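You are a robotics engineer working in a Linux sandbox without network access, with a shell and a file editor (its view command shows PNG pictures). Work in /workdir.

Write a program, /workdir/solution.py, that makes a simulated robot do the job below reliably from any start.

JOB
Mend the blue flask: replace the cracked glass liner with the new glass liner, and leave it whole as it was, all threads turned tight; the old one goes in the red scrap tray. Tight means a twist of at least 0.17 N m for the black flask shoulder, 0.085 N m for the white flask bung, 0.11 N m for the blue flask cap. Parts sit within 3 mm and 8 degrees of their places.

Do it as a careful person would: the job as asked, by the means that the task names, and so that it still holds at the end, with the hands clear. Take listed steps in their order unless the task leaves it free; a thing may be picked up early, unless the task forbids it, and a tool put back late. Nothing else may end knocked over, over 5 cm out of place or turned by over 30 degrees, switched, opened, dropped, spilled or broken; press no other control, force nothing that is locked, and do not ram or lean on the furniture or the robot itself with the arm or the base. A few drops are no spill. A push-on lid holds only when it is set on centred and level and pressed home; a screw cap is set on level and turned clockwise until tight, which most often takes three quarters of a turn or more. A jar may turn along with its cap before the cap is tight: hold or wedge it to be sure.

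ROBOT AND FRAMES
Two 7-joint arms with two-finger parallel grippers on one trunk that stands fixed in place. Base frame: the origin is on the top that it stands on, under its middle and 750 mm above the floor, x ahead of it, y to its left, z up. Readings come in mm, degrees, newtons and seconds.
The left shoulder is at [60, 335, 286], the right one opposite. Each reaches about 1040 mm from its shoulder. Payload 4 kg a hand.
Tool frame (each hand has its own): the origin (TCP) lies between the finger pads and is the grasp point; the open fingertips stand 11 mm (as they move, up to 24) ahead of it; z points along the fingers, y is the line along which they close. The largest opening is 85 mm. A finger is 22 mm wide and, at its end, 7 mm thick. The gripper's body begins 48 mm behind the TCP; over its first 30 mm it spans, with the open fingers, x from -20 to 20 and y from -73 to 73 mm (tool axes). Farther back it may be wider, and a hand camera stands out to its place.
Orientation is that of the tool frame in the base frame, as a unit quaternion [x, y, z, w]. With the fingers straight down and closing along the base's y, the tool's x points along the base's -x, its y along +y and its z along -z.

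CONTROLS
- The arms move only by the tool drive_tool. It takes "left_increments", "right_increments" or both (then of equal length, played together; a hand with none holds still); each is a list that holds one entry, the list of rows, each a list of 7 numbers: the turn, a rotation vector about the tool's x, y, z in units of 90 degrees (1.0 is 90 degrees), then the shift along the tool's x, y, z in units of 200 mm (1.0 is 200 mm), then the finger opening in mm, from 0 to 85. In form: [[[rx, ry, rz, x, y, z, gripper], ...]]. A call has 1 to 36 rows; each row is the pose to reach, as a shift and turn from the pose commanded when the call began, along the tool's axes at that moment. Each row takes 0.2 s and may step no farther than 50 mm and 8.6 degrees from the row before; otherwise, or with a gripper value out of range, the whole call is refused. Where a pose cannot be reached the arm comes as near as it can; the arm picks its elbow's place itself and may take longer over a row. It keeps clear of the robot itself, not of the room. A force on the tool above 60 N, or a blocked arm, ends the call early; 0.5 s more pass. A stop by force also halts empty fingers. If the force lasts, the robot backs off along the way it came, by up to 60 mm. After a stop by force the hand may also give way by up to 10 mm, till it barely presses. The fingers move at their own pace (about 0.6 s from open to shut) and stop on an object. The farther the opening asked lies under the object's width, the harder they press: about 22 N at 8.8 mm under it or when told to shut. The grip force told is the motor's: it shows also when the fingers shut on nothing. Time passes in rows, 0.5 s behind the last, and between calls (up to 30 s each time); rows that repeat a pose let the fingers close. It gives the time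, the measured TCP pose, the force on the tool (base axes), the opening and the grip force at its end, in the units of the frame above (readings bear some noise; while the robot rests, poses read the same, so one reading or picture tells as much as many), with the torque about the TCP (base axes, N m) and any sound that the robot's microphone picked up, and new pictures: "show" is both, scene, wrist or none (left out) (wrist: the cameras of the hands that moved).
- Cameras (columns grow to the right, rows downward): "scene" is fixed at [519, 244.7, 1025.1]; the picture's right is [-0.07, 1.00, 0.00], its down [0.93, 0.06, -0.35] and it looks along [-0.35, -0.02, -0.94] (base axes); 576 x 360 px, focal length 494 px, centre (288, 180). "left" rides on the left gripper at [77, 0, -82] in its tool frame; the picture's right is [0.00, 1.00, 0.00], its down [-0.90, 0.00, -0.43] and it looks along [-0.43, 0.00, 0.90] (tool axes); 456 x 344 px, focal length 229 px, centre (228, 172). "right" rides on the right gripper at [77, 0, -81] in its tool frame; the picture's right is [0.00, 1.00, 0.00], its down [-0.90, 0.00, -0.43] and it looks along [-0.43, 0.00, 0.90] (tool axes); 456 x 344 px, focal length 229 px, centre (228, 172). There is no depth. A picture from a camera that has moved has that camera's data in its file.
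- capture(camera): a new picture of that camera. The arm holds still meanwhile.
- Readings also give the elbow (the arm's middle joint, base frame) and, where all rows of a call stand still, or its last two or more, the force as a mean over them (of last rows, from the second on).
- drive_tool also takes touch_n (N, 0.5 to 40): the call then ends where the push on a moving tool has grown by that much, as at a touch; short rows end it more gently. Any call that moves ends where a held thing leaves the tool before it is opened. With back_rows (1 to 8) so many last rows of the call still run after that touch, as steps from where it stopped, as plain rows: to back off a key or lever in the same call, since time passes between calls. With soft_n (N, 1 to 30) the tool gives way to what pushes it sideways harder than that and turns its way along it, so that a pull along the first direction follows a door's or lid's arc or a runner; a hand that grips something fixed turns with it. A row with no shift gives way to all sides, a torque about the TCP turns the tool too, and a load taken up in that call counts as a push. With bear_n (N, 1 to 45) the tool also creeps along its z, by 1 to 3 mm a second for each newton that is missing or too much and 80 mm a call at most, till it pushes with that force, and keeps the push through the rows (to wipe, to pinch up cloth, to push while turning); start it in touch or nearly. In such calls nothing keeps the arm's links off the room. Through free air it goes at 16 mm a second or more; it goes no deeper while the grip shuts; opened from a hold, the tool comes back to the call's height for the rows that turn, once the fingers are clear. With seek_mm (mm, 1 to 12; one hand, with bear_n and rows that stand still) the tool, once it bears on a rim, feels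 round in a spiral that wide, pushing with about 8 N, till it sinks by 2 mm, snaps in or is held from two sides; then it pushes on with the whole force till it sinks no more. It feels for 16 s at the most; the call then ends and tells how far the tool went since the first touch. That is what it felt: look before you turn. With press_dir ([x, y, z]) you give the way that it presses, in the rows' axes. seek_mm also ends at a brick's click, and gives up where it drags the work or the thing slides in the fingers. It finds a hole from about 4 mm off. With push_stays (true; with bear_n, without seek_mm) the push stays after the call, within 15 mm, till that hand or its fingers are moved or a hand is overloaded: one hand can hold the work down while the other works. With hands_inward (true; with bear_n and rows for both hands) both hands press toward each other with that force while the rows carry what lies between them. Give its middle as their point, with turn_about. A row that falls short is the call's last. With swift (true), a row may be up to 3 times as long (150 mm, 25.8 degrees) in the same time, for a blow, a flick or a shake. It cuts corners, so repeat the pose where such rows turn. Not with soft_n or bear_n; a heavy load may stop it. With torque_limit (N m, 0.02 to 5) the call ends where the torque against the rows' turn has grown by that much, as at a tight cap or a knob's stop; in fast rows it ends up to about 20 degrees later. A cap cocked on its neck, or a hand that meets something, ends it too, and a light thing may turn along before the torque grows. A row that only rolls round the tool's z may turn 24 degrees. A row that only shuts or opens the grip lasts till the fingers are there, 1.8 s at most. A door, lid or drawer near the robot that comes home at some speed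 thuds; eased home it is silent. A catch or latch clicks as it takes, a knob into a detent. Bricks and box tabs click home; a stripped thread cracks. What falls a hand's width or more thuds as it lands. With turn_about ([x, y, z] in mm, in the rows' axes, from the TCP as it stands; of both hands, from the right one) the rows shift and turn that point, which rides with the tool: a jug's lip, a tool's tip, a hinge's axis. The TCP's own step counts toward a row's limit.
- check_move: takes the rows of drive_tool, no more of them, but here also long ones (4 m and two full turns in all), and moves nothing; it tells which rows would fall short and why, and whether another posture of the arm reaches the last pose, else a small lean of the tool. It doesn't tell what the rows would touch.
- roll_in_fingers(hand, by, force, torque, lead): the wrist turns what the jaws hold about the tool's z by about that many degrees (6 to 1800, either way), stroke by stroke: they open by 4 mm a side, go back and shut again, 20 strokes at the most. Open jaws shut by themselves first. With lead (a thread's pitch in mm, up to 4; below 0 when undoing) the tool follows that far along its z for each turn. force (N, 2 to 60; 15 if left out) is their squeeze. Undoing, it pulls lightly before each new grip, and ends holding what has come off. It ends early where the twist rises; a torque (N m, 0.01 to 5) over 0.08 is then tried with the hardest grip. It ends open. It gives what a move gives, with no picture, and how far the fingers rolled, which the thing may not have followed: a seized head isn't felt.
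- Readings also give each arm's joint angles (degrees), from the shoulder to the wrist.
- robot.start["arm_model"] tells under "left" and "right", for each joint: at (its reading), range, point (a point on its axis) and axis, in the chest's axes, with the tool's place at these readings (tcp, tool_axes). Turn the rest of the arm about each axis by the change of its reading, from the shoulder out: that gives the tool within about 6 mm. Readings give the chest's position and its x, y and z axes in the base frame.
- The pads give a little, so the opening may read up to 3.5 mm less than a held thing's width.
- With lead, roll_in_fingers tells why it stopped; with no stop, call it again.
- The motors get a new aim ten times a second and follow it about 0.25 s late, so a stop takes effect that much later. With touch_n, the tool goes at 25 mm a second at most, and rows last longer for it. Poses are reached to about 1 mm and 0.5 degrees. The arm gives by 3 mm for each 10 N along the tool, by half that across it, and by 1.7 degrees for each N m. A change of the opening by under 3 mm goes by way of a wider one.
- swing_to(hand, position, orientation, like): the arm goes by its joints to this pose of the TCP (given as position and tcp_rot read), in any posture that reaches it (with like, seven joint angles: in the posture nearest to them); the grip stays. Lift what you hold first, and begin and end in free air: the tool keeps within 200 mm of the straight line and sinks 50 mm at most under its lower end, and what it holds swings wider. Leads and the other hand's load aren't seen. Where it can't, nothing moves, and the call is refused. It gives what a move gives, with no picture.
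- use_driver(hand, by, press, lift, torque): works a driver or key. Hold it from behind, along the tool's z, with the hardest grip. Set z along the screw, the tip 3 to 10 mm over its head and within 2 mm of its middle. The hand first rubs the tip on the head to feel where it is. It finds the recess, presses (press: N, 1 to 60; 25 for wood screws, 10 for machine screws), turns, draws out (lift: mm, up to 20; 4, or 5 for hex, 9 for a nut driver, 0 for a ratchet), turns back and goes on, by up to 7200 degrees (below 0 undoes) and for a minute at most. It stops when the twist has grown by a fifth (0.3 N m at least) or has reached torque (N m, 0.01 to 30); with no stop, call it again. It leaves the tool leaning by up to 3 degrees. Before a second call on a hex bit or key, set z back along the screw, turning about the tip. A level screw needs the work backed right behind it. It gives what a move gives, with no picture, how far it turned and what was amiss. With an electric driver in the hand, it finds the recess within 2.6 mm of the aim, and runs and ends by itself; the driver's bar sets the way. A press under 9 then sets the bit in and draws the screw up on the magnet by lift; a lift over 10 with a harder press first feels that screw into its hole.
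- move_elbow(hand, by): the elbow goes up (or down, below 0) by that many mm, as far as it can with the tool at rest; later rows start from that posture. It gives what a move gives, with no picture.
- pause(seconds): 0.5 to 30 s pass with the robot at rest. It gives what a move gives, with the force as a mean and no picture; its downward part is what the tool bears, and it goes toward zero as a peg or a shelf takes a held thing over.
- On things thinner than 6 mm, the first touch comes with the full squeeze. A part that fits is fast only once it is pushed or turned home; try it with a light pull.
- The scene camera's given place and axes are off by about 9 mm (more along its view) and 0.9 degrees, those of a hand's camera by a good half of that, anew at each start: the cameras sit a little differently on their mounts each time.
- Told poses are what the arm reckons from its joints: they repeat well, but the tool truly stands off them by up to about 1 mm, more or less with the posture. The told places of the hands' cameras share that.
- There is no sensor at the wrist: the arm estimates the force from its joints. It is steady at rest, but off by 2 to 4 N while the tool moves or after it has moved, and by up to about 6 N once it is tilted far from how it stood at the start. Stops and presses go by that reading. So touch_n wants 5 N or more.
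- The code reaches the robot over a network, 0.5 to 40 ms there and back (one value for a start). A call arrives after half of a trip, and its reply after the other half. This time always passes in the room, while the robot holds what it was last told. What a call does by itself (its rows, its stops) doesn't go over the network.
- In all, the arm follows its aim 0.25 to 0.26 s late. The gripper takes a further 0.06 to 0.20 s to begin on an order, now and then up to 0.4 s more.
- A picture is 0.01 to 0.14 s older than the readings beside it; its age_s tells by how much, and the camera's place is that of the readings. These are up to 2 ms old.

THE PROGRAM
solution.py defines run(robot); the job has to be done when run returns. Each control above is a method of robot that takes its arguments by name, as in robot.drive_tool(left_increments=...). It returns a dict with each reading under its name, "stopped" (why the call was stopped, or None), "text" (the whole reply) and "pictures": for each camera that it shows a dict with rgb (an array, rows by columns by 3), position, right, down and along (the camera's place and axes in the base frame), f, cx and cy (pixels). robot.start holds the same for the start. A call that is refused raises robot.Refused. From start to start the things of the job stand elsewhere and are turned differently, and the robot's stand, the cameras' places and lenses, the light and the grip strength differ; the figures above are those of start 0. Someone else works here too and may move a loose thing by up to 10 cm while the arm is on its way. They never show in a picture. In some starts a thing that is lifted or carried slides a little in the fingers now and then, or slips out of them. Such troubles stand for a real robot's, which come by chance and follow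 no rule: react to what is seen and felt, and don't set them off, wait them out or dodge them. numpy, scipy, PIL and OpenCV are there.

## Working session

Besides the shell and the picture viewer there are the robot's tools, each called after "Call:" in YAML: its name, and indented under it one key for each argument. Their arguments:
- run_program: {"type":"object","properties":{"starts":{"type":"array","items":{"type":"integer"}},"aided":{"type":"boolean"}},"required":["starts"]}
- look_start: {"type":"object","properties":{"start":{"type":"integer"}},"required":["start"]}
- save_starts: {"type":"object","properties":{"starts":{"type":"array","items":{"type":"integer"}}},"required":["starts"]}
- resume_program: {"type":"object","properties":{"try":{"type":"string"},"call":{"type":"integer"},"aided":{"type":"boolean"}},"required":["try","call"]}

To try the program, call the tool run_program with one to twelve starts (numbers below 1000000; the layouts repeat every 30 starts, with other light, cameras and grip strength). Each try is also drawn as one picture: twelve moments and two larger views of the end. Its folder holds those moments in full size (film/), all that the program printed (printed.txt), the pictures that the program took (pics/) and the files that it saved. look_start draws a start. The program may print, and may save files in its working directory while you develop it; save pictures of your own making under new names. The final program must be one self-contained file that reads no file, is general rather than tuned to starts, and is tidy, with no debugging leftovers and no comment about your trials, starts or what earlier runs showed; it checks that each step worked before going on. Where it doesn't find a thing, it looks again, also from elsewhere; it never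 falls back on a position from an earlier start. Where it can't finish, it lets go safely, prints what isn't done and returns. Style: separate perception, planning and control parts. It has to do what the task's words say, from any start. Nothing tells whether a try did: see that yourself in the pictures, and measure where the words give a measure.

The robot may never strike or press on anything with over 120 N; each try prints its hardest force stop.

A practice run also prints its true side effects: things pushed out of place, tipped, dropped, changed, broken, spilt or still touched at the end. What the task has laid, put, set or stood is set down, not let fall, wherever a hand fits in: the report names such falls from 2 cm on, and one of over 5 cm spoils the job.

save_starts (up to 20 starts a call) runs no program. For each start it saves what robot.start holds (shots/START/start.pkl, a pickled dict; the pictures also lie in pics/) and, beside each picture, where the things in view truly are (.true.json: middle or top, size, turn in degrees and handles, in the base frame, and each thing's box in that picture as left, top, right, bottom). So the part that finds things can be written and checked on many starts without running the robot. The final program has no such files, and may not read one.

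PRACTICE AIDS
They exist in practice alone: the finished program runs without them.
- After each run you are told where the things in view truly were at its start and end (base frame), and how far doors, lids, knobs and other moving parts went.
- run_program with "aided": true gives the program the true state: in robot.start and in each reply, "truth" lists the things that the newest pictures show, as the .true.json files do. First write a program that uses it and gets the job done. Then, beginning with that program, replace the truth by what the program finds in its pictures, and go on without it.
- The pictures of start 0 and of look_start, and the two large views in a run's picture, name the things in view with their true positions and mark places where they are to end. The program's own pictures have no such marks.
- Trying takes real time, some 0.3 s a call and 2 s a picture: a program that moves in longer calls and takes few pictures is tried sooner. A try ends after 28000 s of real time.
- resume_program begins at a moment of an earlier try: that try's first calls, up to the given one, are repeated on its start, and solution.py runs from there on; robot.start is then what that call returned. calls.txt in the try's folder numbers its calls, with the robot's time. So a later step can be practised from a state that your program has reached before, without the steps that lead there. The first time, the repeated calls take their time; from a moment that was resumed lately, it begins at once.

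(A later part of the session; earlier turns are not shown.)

```bash
cd /workdir; wc -l src/*.py; cat src/a_base.py src/b_perception.py
```

```text
  142 src/a_base.py
  414 src/b_perception.py
  304 src/c_planning.py
  244 src/d_control.py
  123 src/e_search.py
  557 src/f_job.py
 1784 total
"""Mend the vacuum flask: swap its cracked glass liner for the new one.

The shoulder is unscrewed together with the bung and the cap that sit tight on
it, the three rings are laid aside, the liners are exchanged, and everything
goes back in reverse order.  Lengths are in mm, angles in degrees.
"""
import math
from collections import namedtuple
from contextlib import suppress

import cv2
import numpy as np
from scipy import ndimage, optimize
from scipy.spatial import cKDTree
from scipy.spatial.transform import Rotation

# ----------------------------------------------------------------------------
# The parts
# ----------------------------------------------------------------------------

# An upright round part: its colour, its radius and that of its bore, the
# heights of its foot and top, its taper and the bevel of its top edge.
Drum = namedtuple("Drum", "colour radius bore foot top taper bevel", defaults=(0.0, 0.0))

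# The room that something takes up on the bench.
Post = namedtuple("Post", "xy radius top")

# The parts as they sit in the whole flask, which stands in its holder.
CAP = Drum("blue", 30.0, 0.0, 147.0, 195.0, 1.5, 2.5)
SHOULDER = Drum("black", 32.0, 0.0, 120.0, 147.0)
CASE = Drum("blue", 30.0, 27.5, 40.0, 130.0)
LIP_SEAL = Drum("orange", 20.0, 13.0, 158.0, 169.0)
CENTRING_RING = Drum("yellow", 20.0, 17.0, 148.0, 158.0)
BUFFER_RING = Drum("green", 20.0, 17.0, 139.0, 148.0)

LINER_RADIUS, LINER_BODY, LINER_HEIGHT, LINER_SEAT = 26.5, 127.0, 150.0, 16.0
NECK_RADIUS, MOUTH_RADIUS = 16.2, 12.4
NECK_TOP = LINER_SEAT + LINER_HEIGHT
TRAY_RIM, TRAY_FLOOR = 35.0, 4.0

# What the hand carries as one piece: the part by which it is seen, the height of
# its foot in the flask, its radius, how far that foot hangs under the TCP, the
# range of the fingers' width on it, and the openings that let it go and hold it.
Load = namedtuple("Load", "name drum seat radius hang widths opening hold", defaults=(56.0, 0.0))
TOP = Load("the flask's top", CAP, SHOULDER.foot, 33.0, 52.0, (56.0, 68.0), 80.0)
SEALS = Load("the pair of upper rings", LIP_SEAL, CENTRING_RING.foot, 20.0, 24.0, (36.0, 42.0))
# The buffer ring is soft.  Gripped across it squashes flat; held from inside it stays round.
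BUFFER = Load("the buffer ring", BUFFER_RING, BUFFER_RING.foot, 28.0, 25.5, (5.0, 27.0))
BUFFER_BY_BORE = BUFFER._replace(radius=20.0, hang=29.0, widths=(12.0, 18.0), opening=3.0, hold=15.5)
BUFFER_BY_WALL = BUFFER._replace(radius=37.0, hang=26.5, widths=(2.5, 10.0), opening=30.0)
OLD_LINER = Load("the cracked liner", None, LINER_SEAT, LINER_RADIUS, 151.0, (30.0, 36.0))
NEW_LINER = OLD_LINER._replace(name="the new liner")
FLASK, TRAY, BENCH = "the flask", "the scrap tray", "the bench"


def lowered(drum, by):
    """The same part, standing so much lower."""
    return drum._replace(foot=drum.foot - by, top=drum.top - by)


def height_of(load):
    return load.drum.top - load.seat if load.drum else LINER_HEIGHT


def span_of(load):
    """An opening at which the fingers flank a load and leave it in view."""
    return max(load.opening, 56.0)


def flask_posts(xy, top):
    """The holder's plate and collar, and what stands in it up to a height."""
    return [Post(xy, 72.0, 12.0), Post(xy, 42.0, CASE.foot), Post(xy, SHOULDER.radius, top)]


def posts_of(load, xy):
    """The room that a load takes up where it is set down."""
    if load.drum:
        return [Post(xy, load.radius, height_of(load))]
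    return [Post(xy, LINER_RADIUS, LINER_BODY + TRAY_FLOOR), Post(xy, NECK_RADIUS, LINER_HEIGHT + TRAY_FLOOR)]


class Failure(Exception):
    """A step could not be done."""


class Lost(Failure):
    """A load is not where a hand had it or looked for it."""

    def __init__(self, hand, load, how):
        super().__init__(f"{load.name} {how}")
        self.hand, self.load = hand, load


# ----------------------------------------------------------------------------
# Geometry
# ----------------------------------------------------------------------------

UP = np.array([0.0, 0.0, 1.0])

# A place of the TCP.  The hand camera looks toward `yaw`; `lean` tips the
# fingers that way, about the line along which they close.
Pose = namedtuple("Pose", "point yaw lean", defaults=(0.0,))

# How a ring rests: the place of its middle, its tilt and the heading of its low side.
Perch = namedtuple("Perch", "middle tilt toward")


def at(xy, z):
    return np.array([xy[0], xy[1], z], float)


def heading(angle):
    return np.array([math.cos(math.radians(angle)), math.sin(math.radians(angle))])


def rotated(vector, angle):
    return vector[0] * heading(angle) + vector[1] * heading(angle + 90.0)


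def bearing(vector):
    return math.degrees(math.atan2(vector[1], vector[0]))


def wrapped(angle):
    return (angle + 180.0) % 360.0 - 180.0


def distance(a, b):
    return float(np.linalg.norm(np.asarray(a, float) - np.asarray(b, float)))


def attitude(yaw, lean=0.0):
    """The tool's axes (as columns) for fingers that point down."""
    turn = Rotation.from_euler("ZY", [yaw, -lean], degrees=True).as_matrix()
    return turn @ np.diag([-1.0, 1.0, -1.0])


def turn_between(a, b):
    """The rotation vector from axes a to axes b, in the axes a."""
    return Rotation.from_matrix(a.T @ b).as_rotvec(degrees=True)


# ----------------------------------------------------------------------------
# Perception
# ----------------------------------------------------------------------------

# Hue, its tolerance and the least saturation of the coloured parts.
PAINTS = {"red": (2.0, 9.0, 0.40), "orange": (21.0, 10.0, 0.42), "yellow": (45.0, 12.0, 0.42),
          "green": (130.0, 35.0, 0.25), "blue": (213.0, 28.0, 0.32)}
# How far a hand camera may sit off its told place: shifts, then turns.
MOUNT_PLAY = np.array([3.5, 3.5, 9.0, 0.4, 0.4, 0.4])


class Lens:
    """How a hand camera truly sits: a shift and a turn in its own axes."""

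    def __init__(self):
        self.error = np.zeros(6)


class View:
    """A picture and the camera that took it."""

    def __init__(self, picture, lens=None):
        self.rgb = balanced(np.asarray(picture["rgb"], np.float32))
        self.lens = lens or Lens()
        self.told_place = np.array(picture["position"], float)
        self.told_axes = Rotation.from_matrix(np.array(
            [picture["right"], picture["down"], picture["along"]], float).T).as_matrix()
        self.focal = picture["f"]
        self.centre = np.array([picture["cx"], picture["cy"]]) - 0.5
        self.shades = {}

    def camera(self, error=None):
        error = self.lens.error if error is None else error
        turn = Rotation.from_rotvec(error[3:], degrees=True).as_matrix()
        return self.told_place + self.told_axes @ error[:3], self.told_axes @ turn

    def project(self, points, error=None):
        place, axes = self.camera(error)
        local = (np.asarray(points, float) - place) @ axes
        depth = np.where(local[..., 2:] > 1.0, local[..., 2:], np.nan)
        return self.centre + self.focal * local[..., :2] / depth

    def sample(self, image, points):
        """The image's values where the points show in it; NaN outside the picture."""
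        return picked(image, self.project(points))

    def shade(self, colour):
        """For each pixel, from 0 to 1, how well it has a colour."""
        if colour not in self.shades:
            self.shades[colour] = shade_of(self.rgb, colour).astype(np.float32)
        return self.shades[colour]


def picked(image, pixels):
    columns, rows = np.nan_to_num(pixels, nan=-9.0).reshape(-1, 2).T
    return ndimage.map_coordinates(image, [rows, columns], order=1, cval=np.nan).reshape(pixels.shape[:-1])


def ramp(values, low, high):
    return np.clip((values - low) / (high - low), 0.0, 1.0)


def balanced(rgb):
    """The picture without its colour cast, going by its greyish pixels."""
    most, least = rgb.max(-1), rgb.min(-1)
    grey = rgb[(most > 50.0) & (most < 215.0) & (least > 0.68 * most)]
    if len(grey) < 500:
        return rgb
    return (rgb / np.median(grey / grey.mean(1, keepdims=True), 0)).clip(0, 255).astype(np.float32)


def shade_of(rgb, colour):
    hue, _, value = np.moveaxis(cv2.cvtColor(rgb, cv2.COLOR_RGB2HSV), -1, 0)
    saturation = np.ptp(rgb, axis=-1) / (value + 10.0)
    if colour == "black":
        return ramp(value, 75.0, 45.0) * ramp(saturation, 0.4, 0.25)
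    middle, tolerance, least = PAINTS[colour]
    return (ramp(np.abs(wrapped(hue - middle)), 1.3 * tolerance, 0.8 * tolerance)
            * ramp(saturation, least - 0.08, least + 0.08))


def grid(centre, reach, step):
    """Places on the bench around a centre, as an array of rows by columns by 2."""
    offsets = [step * np.arange(-(r // step), r // step + 1) for r in np.broadcast_to(reach, 2)]
    return np.stack(np.meshgrid(*offsets, indexing="ij"), -1) + np.asarray(centre, float)[:2]


def raised(places, z):
    return np.concatenate([places, np.full(places.shape[:-1] + (1,), float(z))], -1)


def peak(places, scores):
    best = np.unravel_index(np.argmax(scores), scores.shape)
    return places[best], float(scores[best])


def clear_of(places, posts, gap):
    return np.all([np.linalg.norm(places - post.xy, axis=-1) >= post.radius + gap for post in posts], 0)


def coloured(view, colour, places, radius, heights, angles=(-50, -25, 0, 25, 50)):
    """The share of a colour on arcs round each place; angles count from the camera's side."""
    toward = view.camera()[0][:2] - places
    toward = toward / (np.linalg.norm(toward, axis=-1, keepdims=True) + 1e-9)
    aside = np.stack([-toward[..., 1], toward[..., 0]], -1)
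    shown = [view.sample(view.shade(colour), raised(
        places + radius * (toward * heading(a)[0] + aside * heading(a)[1]), z))
        for z in heights for a in angles]
    return np.nan_to_num(shown).mean(0)


def drum_likeness(view, drum, places):
    """How much the picture shows a part at each place: its colour, and none around it."""
    all_round = range(0, 360, 30)
    face = (drum.radius + drum.bore) / 2 if drum.bore else drum.radius - 7.0
    top = coloured(view, drum.colour, places, face, [drum.top], all_round)
    side = coloured(view, drum.colour, places, drum.radius, [(drum.foot + 3 * drum.top) / 4])
    around = coloured(view, drum.colour, places, 1.3 * drum.radius, [drum.top], range(90, 271, 30))
    return (0.7 * top + 0.3 * side) * (1.0 - around)


def flask_likeness(view, places):
    """How much the picture shows a blue cap, black band and blue case at each place."""
    band = coloured(view, "black", places, SHOULDER.radius, (128, 139), (-50, 0, 50))
    case = coloured(view, "blue", places, CASE.radius, (55, 80, 100), (-50, 0, 50))
    return drum_likeness(view, CAP, places) * (0.3 + 0.35 * band + 0.35 * case)


def spot_flask(views):
    """The rough place of the whole flask, or None."""
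    places = grid((200.0, 50.0), (250.0, 850.0), 6.0)
    place, likeness = peak(places, sum(flask_likeness(view, places) for view in views))
    return place if likeness > 0.2 else None


def spot_drum(views, drum, around, reach, elsewhere=()):
    """The rough place of a coloured part, clear of some posts, or None."""
    places = grid(around, reach, 3.0)
    likeness = sum(drum_likeness(view, drum, places) for view in views)
    place, likeness = peak(places, likeness * clear_of(places, elsewhere, drum.radius - 5.0))
    return place if likeness > 0.6 else None


def outline(view, drum, xy, count=80):
    """A part's silhouette: points relative to its axis, and outward normals in the picture."""
    circle = np.array([heading(angle) for angle in np.arange(0.0, 360.0, 4.0)])
    points = np.vstack([raised(circle * radius, z) for radius, z in (
        (drum.radius, drum.foot), (drum.radius - drum.taper, drum.top - drum.bevel),
        (drum.radius - drum.taper - drum.bevel, drum.top))])
    pixels = view.project(points + at(xy, 0.0))
    if np.isnan(pixels).any():
        return np.zeros((0, 3)), np.zeros((0, 2))
    hull = cv2.convexHull(pixels.astype(np.float32), returnPoints=False)[:, 0]
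    hull = np.append(hull, hull[0])
    sides = np.diff(pixels[hull], axis=0)
    marks = np.concatenate([[0.0], np.cumsum(np.linalg.norm(sides, axis=1))])
    stops = np.linspace(0.0, marks[-1], count, endpoint=False)
    along = sides[np.searchsorted(marks, stops, side="right") - 1]
    return (np.stack([np.interp(stops, marks, column) for column in points[hull].T], 1),
            np.stack([along[:, 1], -along[:, 0]], 1) / np.linalg.norm(along, axis=1, keepdims=True))


def edges(view, drum, xy, reach):
    """Where a part's colour ends near its expected outline: (points, normals, pixels)."""
    points, normals = outline(view, drum, xy)
    steps = np.arange(-reach - 3.0, reach + 3.1, 0.5)
    expected = view.project(points + at(xy, 0.0))
    track = expected[:, None] + steps[:, None] * normals[:, None]
    rgb = np.stack([picked(view.rgb[..., channel], track) for channel in range(3)], -1)
    shade = picked(view.shade(drum.colour), track)
    slope = np.linalg.norm(np.gradient(rgb, axis=1), axis=-1)[:, 6:-6]
    inside, outside = shade[:, 2:-10], np.maximum(shade[:, 9:-3], shade[:, 12:])
    ending = np.nan_to_num(inside - outside) > 0.6
    rows = np.arange(len(points))
    best = np.argmax(np.nan_to_num(slope) * ending, axis=1).clip(1, slope.shape[1] - 2)
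    before, middle, after = (slope[rows, best + k] for k in (-1, 0, 1))
    found = ending[rows, best] & (middle > before) & (middle >= after) & (middle > 4.0)
    between = (after - before)[found] / (4 * middle - 2 * before - 2 * after)[found]
    shift = steps[6:-6][best[found]] + 0.5 * between
    return points[found], normals[found], expected[found] + shift[:, None] * normals[found]


def fit_outline(views, drum, xy, calibrate=False):
    """(xy, the share of the outline that fits).  It can correct the views' lens as well."""
    lens, share = views[0].lens, 0.0
    for reach in (14.0, 8.0, 4.0, 3.0) if calibrate else (7.0, 3.0, 3.0):
        found = [edges(view, drum, xy, reach) for view in views]
        if sum(len(points) for points, _, _ in found) < 12:
            return xy, 0.0

        def misses(values):
            error = values[2:] if calibrate else None
            return np.concatenate([
                ((view.project(points + at(values, 0.0), error) - pixels) * normals).sum(1)
                for view, (points, normals, pixels) in zip(views, found)])

        def cost(values):
            robust = np.log1p((misses(values) / (0.2 * reach)) ** 2) ** 0.5 * np.sign(misses(values))
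            return np.append(robust, values[2:] / MOUNT_PLAY if calibrate else [])

        values = optimize.least_squares(cost, np.append(xy, lens.error if calibrate else [])).x
        xy, share = values[:2], np.sum(np.abs(misses(values)) < 1.2) / (80.0 * len(views))
        if calibrate:
            lens.error = values[2:]
    return xy, float(share)


def locate(views, drum, around, reach):
    """The exact place of a coloured part near a place, or None."""
    places = grid(around, reach, 1.5 if drum.bore else 4.0)
    xy, likeness = peak(places, sum(drum_likeness(view, drum, places) for view in views))
    if likeness < 0.4:
        return None
    xy, share = fit_outline(views, drum, xy)
    return xy if share > 0.3 else None


def mouth_likeness(view, places, top):
    """How much the picture shows a liner's mouth, a light ring round a hole, at each place."""
    step = places[1, 0, 0] - places[0, 0, 0]
    light = view.sample(np.log(view.rgb.mean(-1) + 25.0), raised(places, top))
    slopes = np.nan_to_num([ndimage.gaussian_filter(light, 0.7 / step, order=order) / step
                            for order in ((1, 0), (0, 1))])
    x, y = (slopes / np.hypot(np.hypot(*slopes), 0.05)).astype(np.float32)
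    offsets = grid((0.0, 0.0), NECK_RADIUS + 3.0, step)
    radius = np.linalg.norm(offsets, axis=-1)
    u, v = np.moveaxis(offsets, -1, 0) / np.maximum(radius, step)

    def on_circle(size, *terms):
        weights = np.exp(-0.5 * ((radius - size) / 0.6) ** 2)
        return sum(cv2.filter2D(field, -1, (kernel * weights / weights.sum()).astype(np.float32),
                                borderType=cv2.BORDER_CONSTANT) for field, kernel in terms)

    def edge_on(size):
        return on_circle(size, (x * x - y * y, u * u - v * v), (x * y, 4 * u * v))

    brighter = on_circle(MOUTH_RADIUS, (x, u), (y, v))
    return (edge_on(MOUTH_RADIUS) + edge_on(NECK_RADIUS) + brighter) / 3.0


def spot_liner(views, around, reach, elsewhere, clutter):
    """The rough place of a liner that stands on the open bench, clear of some posts, or None."""
    places = grid(around, reach, 1.0)
    votes = ndimage.uniform_filter(sum(
        ndimage.maximum_filter(ramp(mouth_likeness(view, places, LINER_HEIGHT), 0.3, 0.6), 5)
        for view in views), 3)
    votes *= clear_of(places, elsewhere, LINER_RADIUS - 5.0)
    for _ in range(8):
        place, count = peak(places, votes)
        if count < 1.3:
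            break
        near = clutter[np.linalg.norm(clutter[:, :2] - place, axis=1) < 60.0]
        if np.sum((2.0 * near[:, 2]) ** 2 * (near[:, 3] > 60.0)) < 0.5 * math.pi * 60.0 ** 2:
            return place
        votes[np.linalg.norm(places - place, axis=-1) < 20.0] = 0.0
    return None


def locate_mouth(view, top, around, reach):
    """The exact place of a liner's mouth at a height, or None."""
    places = grid(around, reach + 25.0, 0.25)
    near = np.linalg.norm(places - around, axis=-1) <= reach
    place, likeness = peak(places, mouth_likeness(view, places, top) * near)
    return place if likeness > 0.4 else None


def sight_mouth(views, top, around):
    """The place of a liner's mouth, or None, from views that err alike along their lines of sight."""
    sightings = [(view, locate_mouth(view, top, around, 14.0)) for view in views]
    sightings = [(view, place) for view, place in sightings if place is not None]
    if len(sightings) < 2:
        return None
    rows = [np.column_stack([np.eye(2), heading(bearing(place - view.camera()[0][:2]))])
            for view, place in sightings]
    places = [place for _, place in sightings]
    return np.linalg.lstsq(np.vstack(rows + [[0.0, 0.0, 0.15]]), np.append(places, 0.0), rcond=None)[0][:2]


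def locate_load(view, load, around, reach):
    """The exact place of a load that stands on the bench, or None."""
    if load.drum:
        return locate([view], lowered(load.drum, load.seat), around, reach)
    return locate_mouth(view, LINER_HEIGHT, around, reach)


def ring_shows(view, ring, axis, play=0.0):
    """Whether the near side of a ring shows at its height, about an axis."""
    places = grid(axis, play, 1.0)
    angles = (-30, -15, 0, 15, 30)
    return max(coloured(view, ring.colour, places, ring.radius, (ring.foot + 3.0, ring.top - 3.0), angles).max(),
               coloured(view, ring.colour, places, (ring.radius + ring.bore) / 2, [ring.top], angles).max()) > 0.6


def perches(ring, axis):
    """The ways in which a loose ring can rest on the neck: level, or cocked on the rim."""
    half = (ring.top - ring.foot) / 2
    for z in np.arange(ring.foot + half, NECK_TOP + half + 1.0, 4.5):
        yield Perch(at(axis, z), 0.0, 0.0)
    for tilt in np.arange(20.0, 61.0, 5.0):
        aside = NECK_RADIUS + heading(tilt) @ (-ring.bore, half)
        for toward in np.arange(0.0, 360.0, 15.0):
            yield Perch(at(axis + aside * heading(toward), NECK_TOP - np.interp(tilt, (35, 55), (2.5, 5.5))),
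                        tilt, toward)


def perch_likeness(views, ring, axis, perch):
    """The share of a perched ring that has its colour, of what the neck does not hide."""
    circle = np.array([heading(angle) for angle in range(0, 360, 10)]) * (ring.radius + ring.bore) / 2
    turn = Rotation.from_euler("ZY", [perch.toward, perch.tilt], degrees=True)
    points = perch.middle + turn.apply(np.vstack([raised(circle, z) for z in (-3.0, 3.0)]))
    shown = []
    for view in views:
        rays = view.camera()[0] - points
        parts = np.linspace(0.0, 1.0, 6)[:, None] * np.maximum(NECK_TOP - points[:, 2], 0.0) / rays[:, 2]
        passing = np.linalg.norm((points + parts[..., None] * rays)[..., :2] - axis, axis=-1).min(0)
        shown += list(view.sample(view.shade(ring.colour), points[
            (passing > NECK_RADIUS) | (points[:, 2] > NECK_TOP)]))
    return np.nan_to_num(shown).mean()


def find_perch(views, ring, axis):
    """How a ring rests on the neck, or None if it is not there."""
    likeness, perch = max(((perch_likeness(views, ring, axis, perch), perch) for perch in perches(ring, axis)),
                          key=lambda option: option[0])
    print("DBG perch", round(likeness, 2), perch)
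    return perch if likeness > 0.35 else None


def is_seated(perch):
    return perch.middle[2] < BUFFER_RING.top + 2.0


def on_flask(views, load, axis):
    """Whether a load rests in or on the flask, in its seat or caught above it."""
    if load.drum is None:
        return sight_mouth(views, NECK_TOP, axis) is not None
    if load.drum is BUFFER_RING:
        return find_perch(views, BUFFER_RING, axis) is not None
    return any(spot_drum(views, lowered(load.drum, -rise), axis, 9.0) is not None for rise in range(0, 25, 6))


def tray_floor(views, around, reach):
    """(places, depth): how far each place lies inside the red tray, in mm."""
    places = grid(around, reach, 3.0)
    depth = np.zeros(places.shape[:2])
    for view in views:
        red = cv2.morphologyEx(np.uint8(view.shade("red") > 0.5), cv2.MORPH_OPEN, np.ones((5, 5)))
        outlines = cv2.findContours(red, cv2.RETR_EXTERNAL, cv2.CHAIN_APPROX_SIMPLE)[0]
        if not outlines:
            continue
        largest = max(map(cv2.contourArea, outlines))
        pieces = [piece for piece in outlines if cv2.contourArea(piece) >= 0.2 * largest]
        whole = cv2.fillConvexPoly(np.zeros(red.shape, np.float32), cv2.convexHull(np.vstack(pieces)), 1.0)
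        inside = np.all([view.sample(whole, raised(places, z)) > 0.5 for z in (0.0, TRAY_RIM)], 0)
        if red.sum() > 0.4 * whole.sum():
            depth = np.maximum(depth, 3.0 * ndimage.distance_transform_edt(np.pad(inside, 1))[1:-1, 1:-1])
    return places, depth


def spot_tray(views, around, reach):
    """The place where a liner stands farthest from the tray's walls, or None."""
    places, depth = tray_floor(views, around, reach)
    if depth.max() < LINER_RADIUS + 15.0:
        return None
    return places[depth >= depth.max() - 4.0].mean(0)


def in_tray(view, xy):
    """Whether a liner stands clear of the tray's walls at a place."""
    _, depth = tray_floor([view], xy, 90.0)
    return depth[len(depth) // 2, len(depth) // 2] > LINER_RADIUS + 8.0


def robot_mask(view, capsules):
    """The pixels that the camera's own fingers or other parts of the robot may cover."""
    mask = np.zeros(view.rgb.shape[:2], np.uint8)
    mask[int(0.62 * len(mask)):] = 1
    place, axes = view.camera()
    for begin, end, radius in capsules:
        for point in np.linspace(begin, end, 20):
            depth = (point - place) @ axes[:, 2]
            if depth > 30.0:
                size = 1.15 * radius * view.focal * distance(point, place) ** 0.5 / depth ** 1.5
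                cv2.circle(mask, view.project(point).astype(int).tolist(), int(size), 1, -1)
    return mask > 0


def bare_bench(view, capsules):
    """For each pixel, whether it shows the plain grey bench."""
    smooth = cv2.GaussianBlur(view.rgb, (0, 0), 1.2)
    light = smooth.mean(-1)
    plain = ((np.ptp(smooth, axis=-1) < 0.10 * light + 3.0) & (light > 45.0)
             & (ndimage.morphological_gradient(light, 5) < 0.12 * light + 2.0)
             & ~robot_mask(view, capsules))
    usual = np.median(light[plain]) if plain.any() else 0.0
    return (plain & (light > 0.55 * usual) & (light < 1.45 * usual)).astype(np.float32)


def clutter_of(views, capsules):
    """What stands on the bench or was not seen, as rows of x, y, radius and height.

    A point is empty where the bench or the tray shows through it in two pictures.
    """
    step, levels = 12.0, np.arange(0.0, 300.0, 12.0)
    places = grid((230.0, 0.0), (330.0, 1050.0), step)
    clear = np.zeros(levels.shape + places.shape[:2])
    for view in views:
        bench = bare_bench(view, capsules)
        low = np.maximum(bench, view.shade("red"))
        clear += [view.sample(low if z > TRAY_RIM else bench, raised(places, z)) > 0.5 for z in levels]
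    clear[-1] = 2
    heights = levels[np.argmax(clear >= 2, 0)]
    return np.column_stack([places[heights > 0], np.full(np.sum(heights > 0), step / 2),
                            heights[heights > 0]])
```

```bash
cd /workdir; cat src/c_planning.py src/d_control.py
```

```text
# ----------------------------------------------------------------------------
# Planning
# ----------------------------------------------------------------------------

UPPER_ARM, FOREARM, WRIST_TO_TCP = 420.8, 314.4, 309.5
FOLDED, STRETCHED = 252.0, 728.0        # shoulder to wrist
WRIST_BEND = 112.0
# The wrist's roll runs out where the hand camera is toward the arm's own foot,
# so a yaw is counted from the bearing of the arm and kept within this range.
ROLL_RANGE = (-310.0, -50.0)
REST_JOINTS = [-45.0, -5.0, 0.0, 85.0, 0.0, 100.0, 0.0]
SAFE_GAP = 6.0
SHUT, WIDE = 0.0, 85.0
# Heights of the TCP: over the flask, with a liner in the hand, and over everything.
CRUISE, HOIST, ALOFT = 235.0, 330.0, 420.0

MAST = [((0, 0, 0), (0, 0, 80), 48), ((-80, 0, 105), (50, 0, 105), 30),
        ((-10, 0, 110), (-165, 0, 730), 24)]
MAST_RING = Post(np.array([-45.0, 0.0]), 60.0, 0.0)     # looks much like a liner's mouth

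# An upright line on which a hand works, and the things that it may come near there.
Stand = namedtuple("Stand", "xy heights opening ignore", defaults=((),))


def height_to_carry(load):
    """The height of the TCP at which a load passes over the open flask."""
    return min(HOIST, max(CRUISE, 200.0 + load.hang)) if load else CRUISE


def hand_spheres(point, axes, opening, load=None):
    """The hand and what hangs from it, as (centres, radii)."""
    fingers = [(0, side * y, z, radius) for side in (-1, 1) for y, z, radius in (
        (opening / 2 + 2, 8, 11), (opening / 2 + 10, -18, 16), (opening / 4 + 36, -58, 24))]
    body = [(0, 0, -100, 44), (-22, 0, -115, 34), (0, 0, -150, 42), (0, 0, -200, 42),
            (0, 0, -255, 48), (0, 0, -310, 52)]
    cameras = [(82, 0, -100, 25), (58, 28, -163, 24), (58, -28, -163, 24)]
    spheres = np.array(fingers + body + cameras, float)
    centres, radii = point + spheres[:, :3] @ axes.T, spheres[:, 3]
    drops = np.arange(load.hang - load.radius, 0.0, -25.0) if load else np.zeros(0)
    return (np.vstack([centres, point - drops[:, None] * UP]),
            np.append(radii, [load.radius for _ in drops]))


def gap_to_capsules(centres, radii, capsules):
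    a, b, thick = (np.array(column, float) for column in zip(*capsules))
    line, offset = b - a, centres[:, None] - a
    part = np.clip((offset * line).sum(-1) / np.maximum((line * line).sum(-1), 1e-9), 0, 1)
    gaps = np.linalg.norm(offset - part[..., None] * line, axis=-1) - thick - radii[:, None]
    return float(gaps.min())


def gap_to_posts(centres, radii, posts):
    """posts: rows of x, y, radius and height of things that stand on the bench."""
    if not len(posts):
        return math.inf
    aside = np.linalg.norm(centres[:, None, :2] - posts[:, :2], axis=-1) - posts[:, 2]
    above = centres[:, None, 2] - posts[:, 3]
    gaps = np.where(aside > 0, np.hypot(aside, np.maximum(above, 0)), np.maximum(aside, above))
    return float((gaps - radii[:, None]).min())


def longest_run(values, passes):
    """The longest unbroken run of values that pass a test."""
    runs, count = ndimage.label([passes(value) for value in values])
    return values[runs == 1 + np.argmax(np.bincount(runs)[1:])] if count else values[:0]


class Arm:
    """What one arm can reach, with its elbow held high."""

    def __init__(self, side, start):
        model = start["arm_model"][side]
        self.outward = 1.0 if side == "left" else -1.0
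        self.foot = (np.array(model["point"][0]) + start["chest position"])[:2]
        self.shoulder = at(self.foot, model["point"][1][2] + start["chest position"][2])

    def bearing(self, xy):
        return bearing(np.asarray(xy)[:2] - self.foot)

    def yaws(self, xy, step=10.0):
        """The yaws that the wrist allows over a place."""
        return self.bearing(xy) + np.arange(ROLL_RANGE[0], ROLL_RANGE[1] + 1, step)

    def rest(self):
        """A pose high up and out of the other arm's way."""
        direction = 45.0 * self.outward
        return Pose(at(self.foot + 280.0 * heading(direction), 450.0), direction - 180.0)

    def elbow(self, wrist):
        line = wrist - self.shoulder
        span = np.clip(np.linalg.norm(line), FOLDED - 40, STRETCHED)
        along = line / np.linalg.norm(line)
        across = UP - along * along[2]
        across /= max(np.linalg.norm(across), 1e-6)
        ahead = (UPPER_ARM ** 2 - FOREARM ** 2 + span ** 2) / (2 * span)
        return self.shoulder + along * ahead + across * math.sqrt(UPPER_ARM ** 2 - ahead ** 2)

    def slack(self, point, axes):
        """How far a pose lies inside the arm's reach; below 0 it is outside."""
        wrist = point - WRIST_TO_TCP * axes[:, 2]
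        span = distance(wrist, self.shoulder)
        forearm = wrist - self.elbow(wrist)
        bend = math.degrees(math.acos(np.clip(forearm @ axes[:, 2] / np.linalg.norm(forearm), -1, 1)))
        return min(span - FOLDED, STRETCHED - span, 3.0 * (WRIST_BEND - bend))

    def eased(self, pose):
        """(point, axes) of a pose, tipped toward or away from the arm just enough to be in reach."""
        axes = attitude(pose.yaw, pose.lean)
        hinge = at(heading(self.bearing(pose.point) + 90.0), 0.0)
        for angle in sorted(np.arange(-30.0, 30.1, 0.5), key=abs):
            tipped = Rotation.from_rotvec(angle * hinge, degrees=True).as_matrix() @ axes
            if self.slack(pose.point, tipped) >= 0:
                return pose.point, tipped
        return pose.point, axes

    def links(self, pose):
        """Upper arm, forearm and hand as capsules."""
        wrist = at(pose.point, pose.point[2] + WRIST_TO_TCP)
        elbow = self.elbow(wrist)
        return [(self.shoulder, elbow, 46.0), (elbow, wrist, 50.0), (wrist, pose.point, 90.0)]


class Planner:
    """Chooses arms, grips, places and paths among the things that are known to be there."""

    def __init__(self, start):
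        self.arms = {side: Arm(side, start) for side in ("left", "right")}
        self.resting = {side: arm.links(arm.rest()) for side, arm in self.arms.items()}
        self.fixtures = MAST + [(at(arm.foot, 0.0), arm.shoulder, 50.0) for arm in self.arms.values()]
        self.things = {}
        self.clutter = np.zeros((0, 4))

    def place_of(self, name):
        return self.things[name][0].xy

    def posts(self, ignore=()):
        return [post for name, group in self.things.items() if name not in ignore for post in group]

    def sides_by_distance(self, xy):
        return sorted(self.arms, key=lambda side: distance(self.arms[side].foot, xy))

    def take_clutter(self, clutter):
        """Keep the clutter that is none of the known things."""
        for post in self.posts() + [Post(np.array(foot[:2]), size + 20.0, 0.0) for foot, _, size in self.fixtures]:
            clutter = clutter[np.linalg.norm(clutter[:, :2] - post.xy, axis=1) > post.radius + 10.0]
        self.clutter = clutter

    def mark_taken(self, name):
        """Something else stands on the place that was kept for a load."""
        self.things[f"something at {self.place_of(name)}"] = [Post(self.place_of(name), 50.0, 60.0)]
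        del self.things[name]

    def gap(self, side, point, axes, opening, ignore=(), load=None):
        """The least gap from the hand to the robot and the known things, the other arm at rest."""
        centres, radii = hand_spheres(point, axes, opening, load)
        robot = self.fixtures + self.resting["right" if side == "left" else "left"]
        posts = np.reshape([(*post.xy, post.radius, post.top) for post in self.posts(ignore)], (-1, 4))
        return min(gap_to_capsules(centres, radii, robot), gap_to_posts(centres, radii, posts))

    def room(self, point, axes, opening, load=None):
        """The least gap from the hand to the clutter."""
        near = np.abs(self.clutter[:, :2] - point[:2]).max(1) < 170.0
        return gap_to_posts(*hand_spheres(point, axes, opening, load), self.clutter[near])

    def grade(self, side, stand, yaw, lean=0.0):
        """The lesser of slack and spare gap at a stand; below 0 it cannot be worked."""
        axes = attitude(yaw, lean)
        return min(min(self.arms[side].slack(at(stand.xy, z), axes),
                       self.gap(side, at(stand.xy, z), axes, stand.opening, stand.ignore) - SAFE_GAP)
                   for z in stand.heights)

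    def best_yaw(self, side, stand, lean=0.0):
        """(grade, room, yaw) for the yaw that leaves the hand most space at a stand."""
        arm, lowest = self.arms[side], at(stand.xy, min(stand.heights))
        options = [(self.grade(side, stand, yaw, lean),
                    self.room(lowest, attitude(yaw, lean), stand.opening), yaw)
                   for yaw in arm.yaws(stand.xy)]
        return max(options, key=lambda option: (
            option[0] >= 0, 2.0 * min(option[0], 30.0) + min(option[1], 30.0)
            - 0.05 * abs(option[2] - arm.bearing(stand.xy) + 180.0)))

    def yaw_at(self, side, stand, lean=0.0):
        grade, _, yaw = self.best_yaw(side, stand, lean)
        if grade < -SAFE_GAP:
            raise Failure(f"the {side} hand has no room to work at {np.round(stand.xy)}")
        return yaw

    def yaw_like(self, side, stand, wanted):
        """The workable yaw at which the fingers close most nearly as they do at a wanted one."""
        lowest = at(stand.xy, min(stand.heights))
        yaws = [yaw for yaw in self.arms[side].yaws(stand.xy, 5.0) if self.grade(side, stand, yaw) >= 0]
        roomy = [yaw for yaw in yaws if self.room(lowest, attitude(yaw), stand.opening) >= 0]
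        usual = self.yaw_at(side, stand)
        return min(roomy or yaws or [usual],
                   key=lambda yaw: abs(wrapped(2.0 * (yaw - wanted))) + 0.05 * abs(yaw - usual))

    def stroke(self, side, stand, widest=120.0):
        """(low, high): the yaws between which a hand turns a thread, or None."""
        arm = self.arms[side]
        yaws = longest_run(arm.yaws(stand.xy, 5.0), lambda yaw: self.grade(side, stand, yaw) >= 0)[1:-1]
        if len(yaws) < 7:
            return None
        half = min(yaws[-1] - yaws[0], widest) / 2
        middle = np.clip(arm.bearing(stand.xy) - 180.0, yaws[0] + half, yaws[-1] - half)
        return middle - half, middle + half

    def turner(self, stand):
        """The side that turns a thread most easily."""
        def ease(side):
            stroke = self.stroke(side, stand)
            if stroke is None:
                return -math.inf
            slack = self.arms[side].slack(at(stand.xy, min(stand.heights)), attitude(stroke[0]))
            return stroke[1] - stroke[0] + 2.0 * min(slack, 50.0)

        side = max(self.sides_by_distance(stand.xy), key=ease)
        if ease(side) == -math.inf:
            raise Failure("no hand can turn the flask's top")
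        return side

    def carrier(self, sides, load, *stands):
        """(side, lean) for a hand that works at all the stands with one lean."""
        options = [(min(30.0, *(self.best_yaw(side, stand, lean)[0] for stand in stands)), side, lean)
                   for side in sides for lean in ((0.0,) if load.drum else (0.0, 8.0, 16.0, 24.0))]
        grade, side, lean = max(options, key=lambda option: (option[0] >= 0, option[0] - 1.3 * option[2]))
        if grade < -SAFE_GAP:
            raise Failure(f"no hand can carry {load.name} from where it is")
        return side, lean

    def parking(self, side, load, near):
        """A free place on the bench where a hand can set a load down, or None."""
        arm = self.arms[side]
        places = grid(near, 560.0, 14.0).reshape(-1, 2)
        spans = np.linalg.norm(places - arm.foot, axis=1)
        places = places[(spans > 275.0) & (spans < 660.0) & (places[:, 0] > arm.foot[0])]
        free = cKDTree(self.clutter[:, :2]).query(places)[0]
        cost = np.linalg.norm(places - near, axis=1) - 2.0 * np.minimum(free, 100.0)
        for post in self.posts():
            apart = np.linalg.norm(places - post.xy, axis=1)
            free = np.minimum(free, apart - max(post.radius, 45.0))
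        if NEW_LINER.name in self.things:
            cost -= 1.5 * np.minimum(np.linalg.norm(places - self.place_of(NEW_LINER.name), axis=1), 220.0)
        for xy in places[free > 55.0][np.argsort(cost[free > 55.0])][:60]:
            grade, room, _ = self.best_yaw(side, Stand(xy, (load.hang, 120.0), load.opening))
            if grade >= 10.0 and room >= 10.0:
                return xy
        return None

    def viewpoints(self, side, xy, z):
        """Three poses from which a hand sees a place from different sides, or none."""
        arm = self.arms[side]

        def free(pose):
            point, axes = arm.eased(pose)
            return (arm.slack(point, axes) >= 0 and axes[2, 2] < -0.95
                    and self.gap(side, point, axes, WIDE) >= SAFE_GAP)

        for ahead in (0.0, 30.0, 60.0, 90.0):
            point = at(xy + (ahead, 0.0), z)
            yaws = longest_run(arm.yaws(point), lambda yaw: free(Pose(point, yaw)))
            if len(yaws) >= 8:
                return [Pose(point, yaw) for yaw in np.linspace(yaws[0], yaws[-1], 3)]
        return []

    def lookouts(self, side, xy):
        """High poses that overlook an arm's part of the bench, the nearest to a place first."""
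        arm = self.arms[side]
        poses = [Pose(at(arm.foot + radius * heading(direction), ALOFT), direction - 180.0 + roll)
                 for direction in range(-70, 71, 35) for radius, roll in ((260.0, 0.0), (340.0, 70.0))]
        return sorted((pose for pose in poses
                       if self.grade(side, Stand(pose.point[:2], (ALOFT,), WIDE), pose.yaw) >= 0),
                      key=lambda pose: distance(pose.point[:2], xy))

    def path(self, side, begin, end, height, opening, ignore=(), load=None):
        """Poses that rise to a height, cross over and sink again."""
        arm = self.arms[side]
        keep_off = min(230.0, *(distance(pose.point[:2], arm.foot) for pose in (begin, end)))
        rolls = [pose.yaw - arm.bearing(pose.point) for pose in (begin, end)]

        def on_the_way(part, turning, level, bulge):
            first, last = (at(pose.point, max(level, pose.point[2])) for pose in (begin, end))
            point = first + part * (last - first) + (bulge * math.sin(math.pi * part), 0.0, 0.0)
            stretch = max(1.0, keep_off / distance(point[:2], arm.foot))
            point = at(arm.foot + (point[:2] - arm.foot) * stretch, point[2])
            return Pose(point, arm.bearing(point) + np.interp(part, turning, rolls),
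                        np.interp(part, turning, (begin.lean, end.lean)))

        def crowding(poses):
            spots = [arm.eased(pose) for pose in poses]
            return sum(3.0 * max(0.0, 20.0 - self.gap(side, *spot, opening, ignore, load))
                       + max(0.0, -self.room(*spot, opening, load)) for spot in spots)

        best = None
        for level, bulge in ((height, 0.0), (height, 50.0), (height, 110.0), (max(height, HOIST), 0.0)):
            for turning in ((0.0, 1.0), (0.0, 0.1), (0.9, 1.0), (0.4, 0.6)):
                parts = np.union1d(np.linspace(0.0, 1.0, 11), np.linspace(*turning, 9))
                poses = [on_the_way(part, turning, level, bulge) for part in parts]
                cost = crowding(poses) / len(poses)
                if cost == 0.0:
                    return poses + [end]
                cost += 0.02 * (bulge + level - height) + 0.5 * (turning != (0.0, 1.0))
                if best is None or cost < best[0]:
                    best = cost, poses
        return best[1] + [end]
# ----------------------------------------------------------------------------
# Control
# ----------------------------------------------------------------------------

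MAX_CALLS = 1500
MAX_ROWS, ROW_SHIFT, ROW_TURN = 36, 40.0, 8.0


class Link:
    """The calls to the robot and its latest readings."""

    def __init__(self, robot):
        self.robot = robot
        self.readings = dict(robot.start)
        self.calls_left = MAX_CALLS

    def call(self, name, **arguments):
        self.calls_left -= 1
        if self.calls_left < 0:
            raise Failure("the job takes far too long")
        try:
            reply = getattr(self.robot, name)(**arguments)
        except self.robot.Refused as refusal:
            raise Failure(f"the robot refused {name}: {refusal}") from None
        self.readings.update(reply)
        return reply

    def look(self, camera, lens=None):
        return View(self.call("capture", camera=camera)["pictures"][camera], lens)


class Hand:
    """Moves one hand.  `pose` is where it is meant to be; rows count from `aim`."""

    def __init__(self, link, planner, side):
        self.link, self.planner, self.side = link, planner, side
        self.arm = planner.arms[side]
        self.lens = Lens()
        self.opening, self.load, self.at_rest = WIDE, None, False
        self.offset = np.zeros(2)       # from the TCP to the axis of the load, at yaw 0
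        self.aim, self.pose = (self.point, self.axes), Pose(self.point, self.yaw)

    def reading(self, name):
        return self.link.readings[f"{self.side}_{name}"]

    @property
    def point(self):
        return np.array(self.reading("position"), float)

    @property
    def axes(self):
        return Rotation.from_quat(self.reading("tcp_rot")).as_matrix()

    @property
    def yaw(self):
        """The measured yaw, counted as the wrist has wound it."""
        wound = self.arm.bearing(self.point) - self.arm.outward * self.reading("joint angles")[6] - 180.0
        return wound + wrapped(bearing(self.axes[:, 1]) - 90.0 - wound)

    def take_reading(self):
        """Go on from where the hand is measured to be."""
        self.aim, self.pose = (self.point, self.axes), Pose(self.point, self.yaw, self.pose.lean)

    def over(self, xy, z):
        """The pose that brings the load's axis, or else the TCP, over a place."""
        return self.pose._replace(point=at(xy - rotated(self.offset, self.pose.yaw), z))

    def holds(self, load):
        return load.widths[0] <= self.reading("grip_width") <= load.widths[1]

    def check_load(self):
        if self.load and not self.holds(self.load):
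            lost, self.load = self.load, None
            raise Lost(self, lost, "slipped out of the fingers")

    def look(self):
        return self.link.look(self.side, self.lens)

    def look_from(self, pose):
        self.travel(pose, min(pose.point[2], HOIST))
        return self.look()

    # -- rows

    def play(self, rows, **options):
        """Run rows of a turn (degrees) and a shift (mm); gives the reason if they were cut short."""
        self.at_rest = False
        rows = [[*map(float, np.divide(turn, 90.0)), *map(float, np.divide(shift, 200.0)), self.opening]
                for turn, shift in rows]
        stopped = self.link.call("drive_tool", **{f"{self.side}_increments": [rows]}, **options)["stopped"]
        if stopped:
            self.take_reading()
        return stopped

    def stay(self, rows=1, **options):
        return self.play([(np.zeros(3), np.zeros(3))] * rows, **options)

    def move(self, poses, step=ROW_SHIFT, **options):
        """Run through poses on straight lines; gives the reason if that was cut short."""
        spots = stepped(self.aim, [self.arm.eased(pose) for pose in poses], step)
        while spots:
            point, axes = self.aim
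            rows = [(turn_between(axes, to), axes.T @ (place - point)) for place, to in spots]
            count = next((k for k, row in enumerate(rows) if np.linalg.norm(row[0]) > 170.0), len(rows))
            count = min(count, MAX_ROWS)
            stopped = self.play(rows[:count], **options)
            if stopped:
                return stopped
            self.aim, spots = spots[count - 1], spots[count:]
        self.pose = poses[-1]
        return None

    # -- moves in free air

    def follow(self, route, tolerance=1.0, step=ROW_SHIFT):
        """Follow the poses that route() gives, and make sure that the last one is reached."""
        for _ in range(4):
            poses = route()
            stopped = self.move(poses + poses[-1:], step)
            self.check_load()
            if not stopped:
                return self.settle(tolerance)
            if "left the tool" not in stopped:
                break
        raise Failure(f"the {self.side} arm is held up on its way: {stopped}")

    def settle(self, tolerance):
        """Make up for the miss of the last move; for only a part of it where it is small."""
        point, axes = self.aim
        for _ in range(5):
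            shift, turn = self.point - point, turn_between(axes, self.axes)
            if np.linalg.norm(shift * (1.0, 1.0, 0.6)) <= tolerance and np.linalg.norm(turn) <= tolerance + 0.3:
                return
            part = 0.6 if np.linalg.norm(shift) < 1.5 else 1.0
            self.aim = point + part * shift, axes @ Rotation.from_rotvec(part * turn, degrees=True).as_matrix()
            self.move([self.pose] * 2)
        if distance(self.point, point) > tolerance + 3.0:
            self.take_reading()
            raise Failure(f"the {self.side} hand does not get to {point.round()}")

    def go(self, pose, tolerance=1.0, step=ROW_SHIFT):
        self.follow(lambda: [pose], tolerance, step)

    def rise(self, z, step=ROW_SHIFT):
        self.go(self.pose._replace(point=at(self.pose.point, z)), 2.5, step)

    def travel(self, pose, height, ignore=(), tolerance=2.5):
        """Go to a pose by way of a safe height, and arrive with the elbow up."""
        opening = max(self.opening, self.reading("grip_width"))
        self.follow(lambda: self.planner.path(self.side, self.pose, pose, height, opening, ignore, self.load),
                    tolerance)
        sag = self.arm.elbow(self.point - WRIST_TO_TCP * self.axes[:, 2])[2] - self.reading("elbow")[2]
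        if sag > 40.0:
            self.link.call("move_elbow", hand=self.side, by=float(sag))
            self.settle(tolerance)

    def rest(self):
        """Fold the arm out of the way, in the posture that the planner counts on."""
        if self.at_rest:
            return
        self.travel(self.arm.rest(), 380.0, tolerance=5.0)
        if np.abs(np.subtract(self.reading("joint angles"), REST_JOINTS)).max() > 25.0:
            with suppress(Failure):
                self.link.call("swing_to", hand=self.side, position=self.point.tolist(),
                               orientation=list(self.reading("tcp_rot")), like=REST_JOINTS)
            self.take_reading()
        self.at_rest = True

    # -- moves in touch

    def lower(self, z, step, expected=None, touch=7.0):
        """Sink to a height; gives the height at which something was met, or None.

        A touch away from the expected height counts once it is felt a second time.
        """
        def above(height):
            return line._replace(point=at(line.point, height))

        line, met = self.pose, expected
        for _ in range(6):
            stopped = self.move([above(z)], step, touch_n=touch)
            self.check_load()
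            if not stopped:
                return None
            self.pose = above(self.point[2])
            if "left the tool" in stopped:
                continue
            if met is not None and abs(self.point[2] - met) < 2.0:
                break
            met = self.point[2]
            self.move([above(met + 4.0)], 4.0)
            step = min(step, 2.0)
        return self.pose.point[2]

    def grip(self, opening):
        self.opening, self.load, self.offset = float(opening), None, np.zeros(2)
        if self.stay():
            self.stay()

    def take(self, load, xy=None):
        """Set the fingers on a load that stands at a place; tells whether they hold it."""
        self.grip(load.hold)
        if self.holds(load):
            ahead = 0.0 if xy is None or load.hold else (xy - self.point[:2]) @ heading(self.pose.yaw)
            self.load, self.offset = load, np.array([ahead, 0.0])
        return self.load is not None

    def twist(self, by, push, step=12.0, **options):
        """Turn anticlockwise about the upright tool while it pushes; gives the reason of a stop."""
        turns = np.linspace(0.0, -by, math.ceil(abs(by) / step) + 1)[1:] if by else np.zeros(7)
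        stopped = self.play([((0.0, 0.0, turn), np.zeros(3)) for turn in turns], bear_n=push, **options)
        self.take_reading()
        return stopped

    def bear(self, push):
        self.twist(0.0, push)

    def let_go(self, opening):
        """Ease off a push, then open the fingers."""
        if self.reading("wrist_force")[2] > 12.0:
            self.bear(3.0)
        self.grip(opening)

    def roll(self, yaw):
        """Raise the open hand a little and turn it about the upright tool."""
        by = yaw - self.pose.yaw
        turns = np.linspace(0.0, -by, math.ceil(abs(by) / 20.0) + 1)
        self.play([((0.0, 0.0, turn), (0.0, 0.0, -8.0)) for turn in turns])
        self.take_reading()


def stepped(origin, spots, step):
    """(point, axes) along straight lines through spots, no two farther apart than a row."""
    rows = []
    for point, axes in spots:
        turn = turn_between(origin[1], axes)
        count = max(1, math.ceil(distance(point, origin[0]) / step), math.ceil(np.linalg.norm(turn) / ROW_TURN))
        rows += [(origin[0] + part * (point - origin[0]),
                  origin[1] @ Rotation.from_rotvec(part * turn, degrees=True).as_matrix())
                 for part in np.arange(1, count + 1) / count]
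        origin = point, axes
    return rows
```

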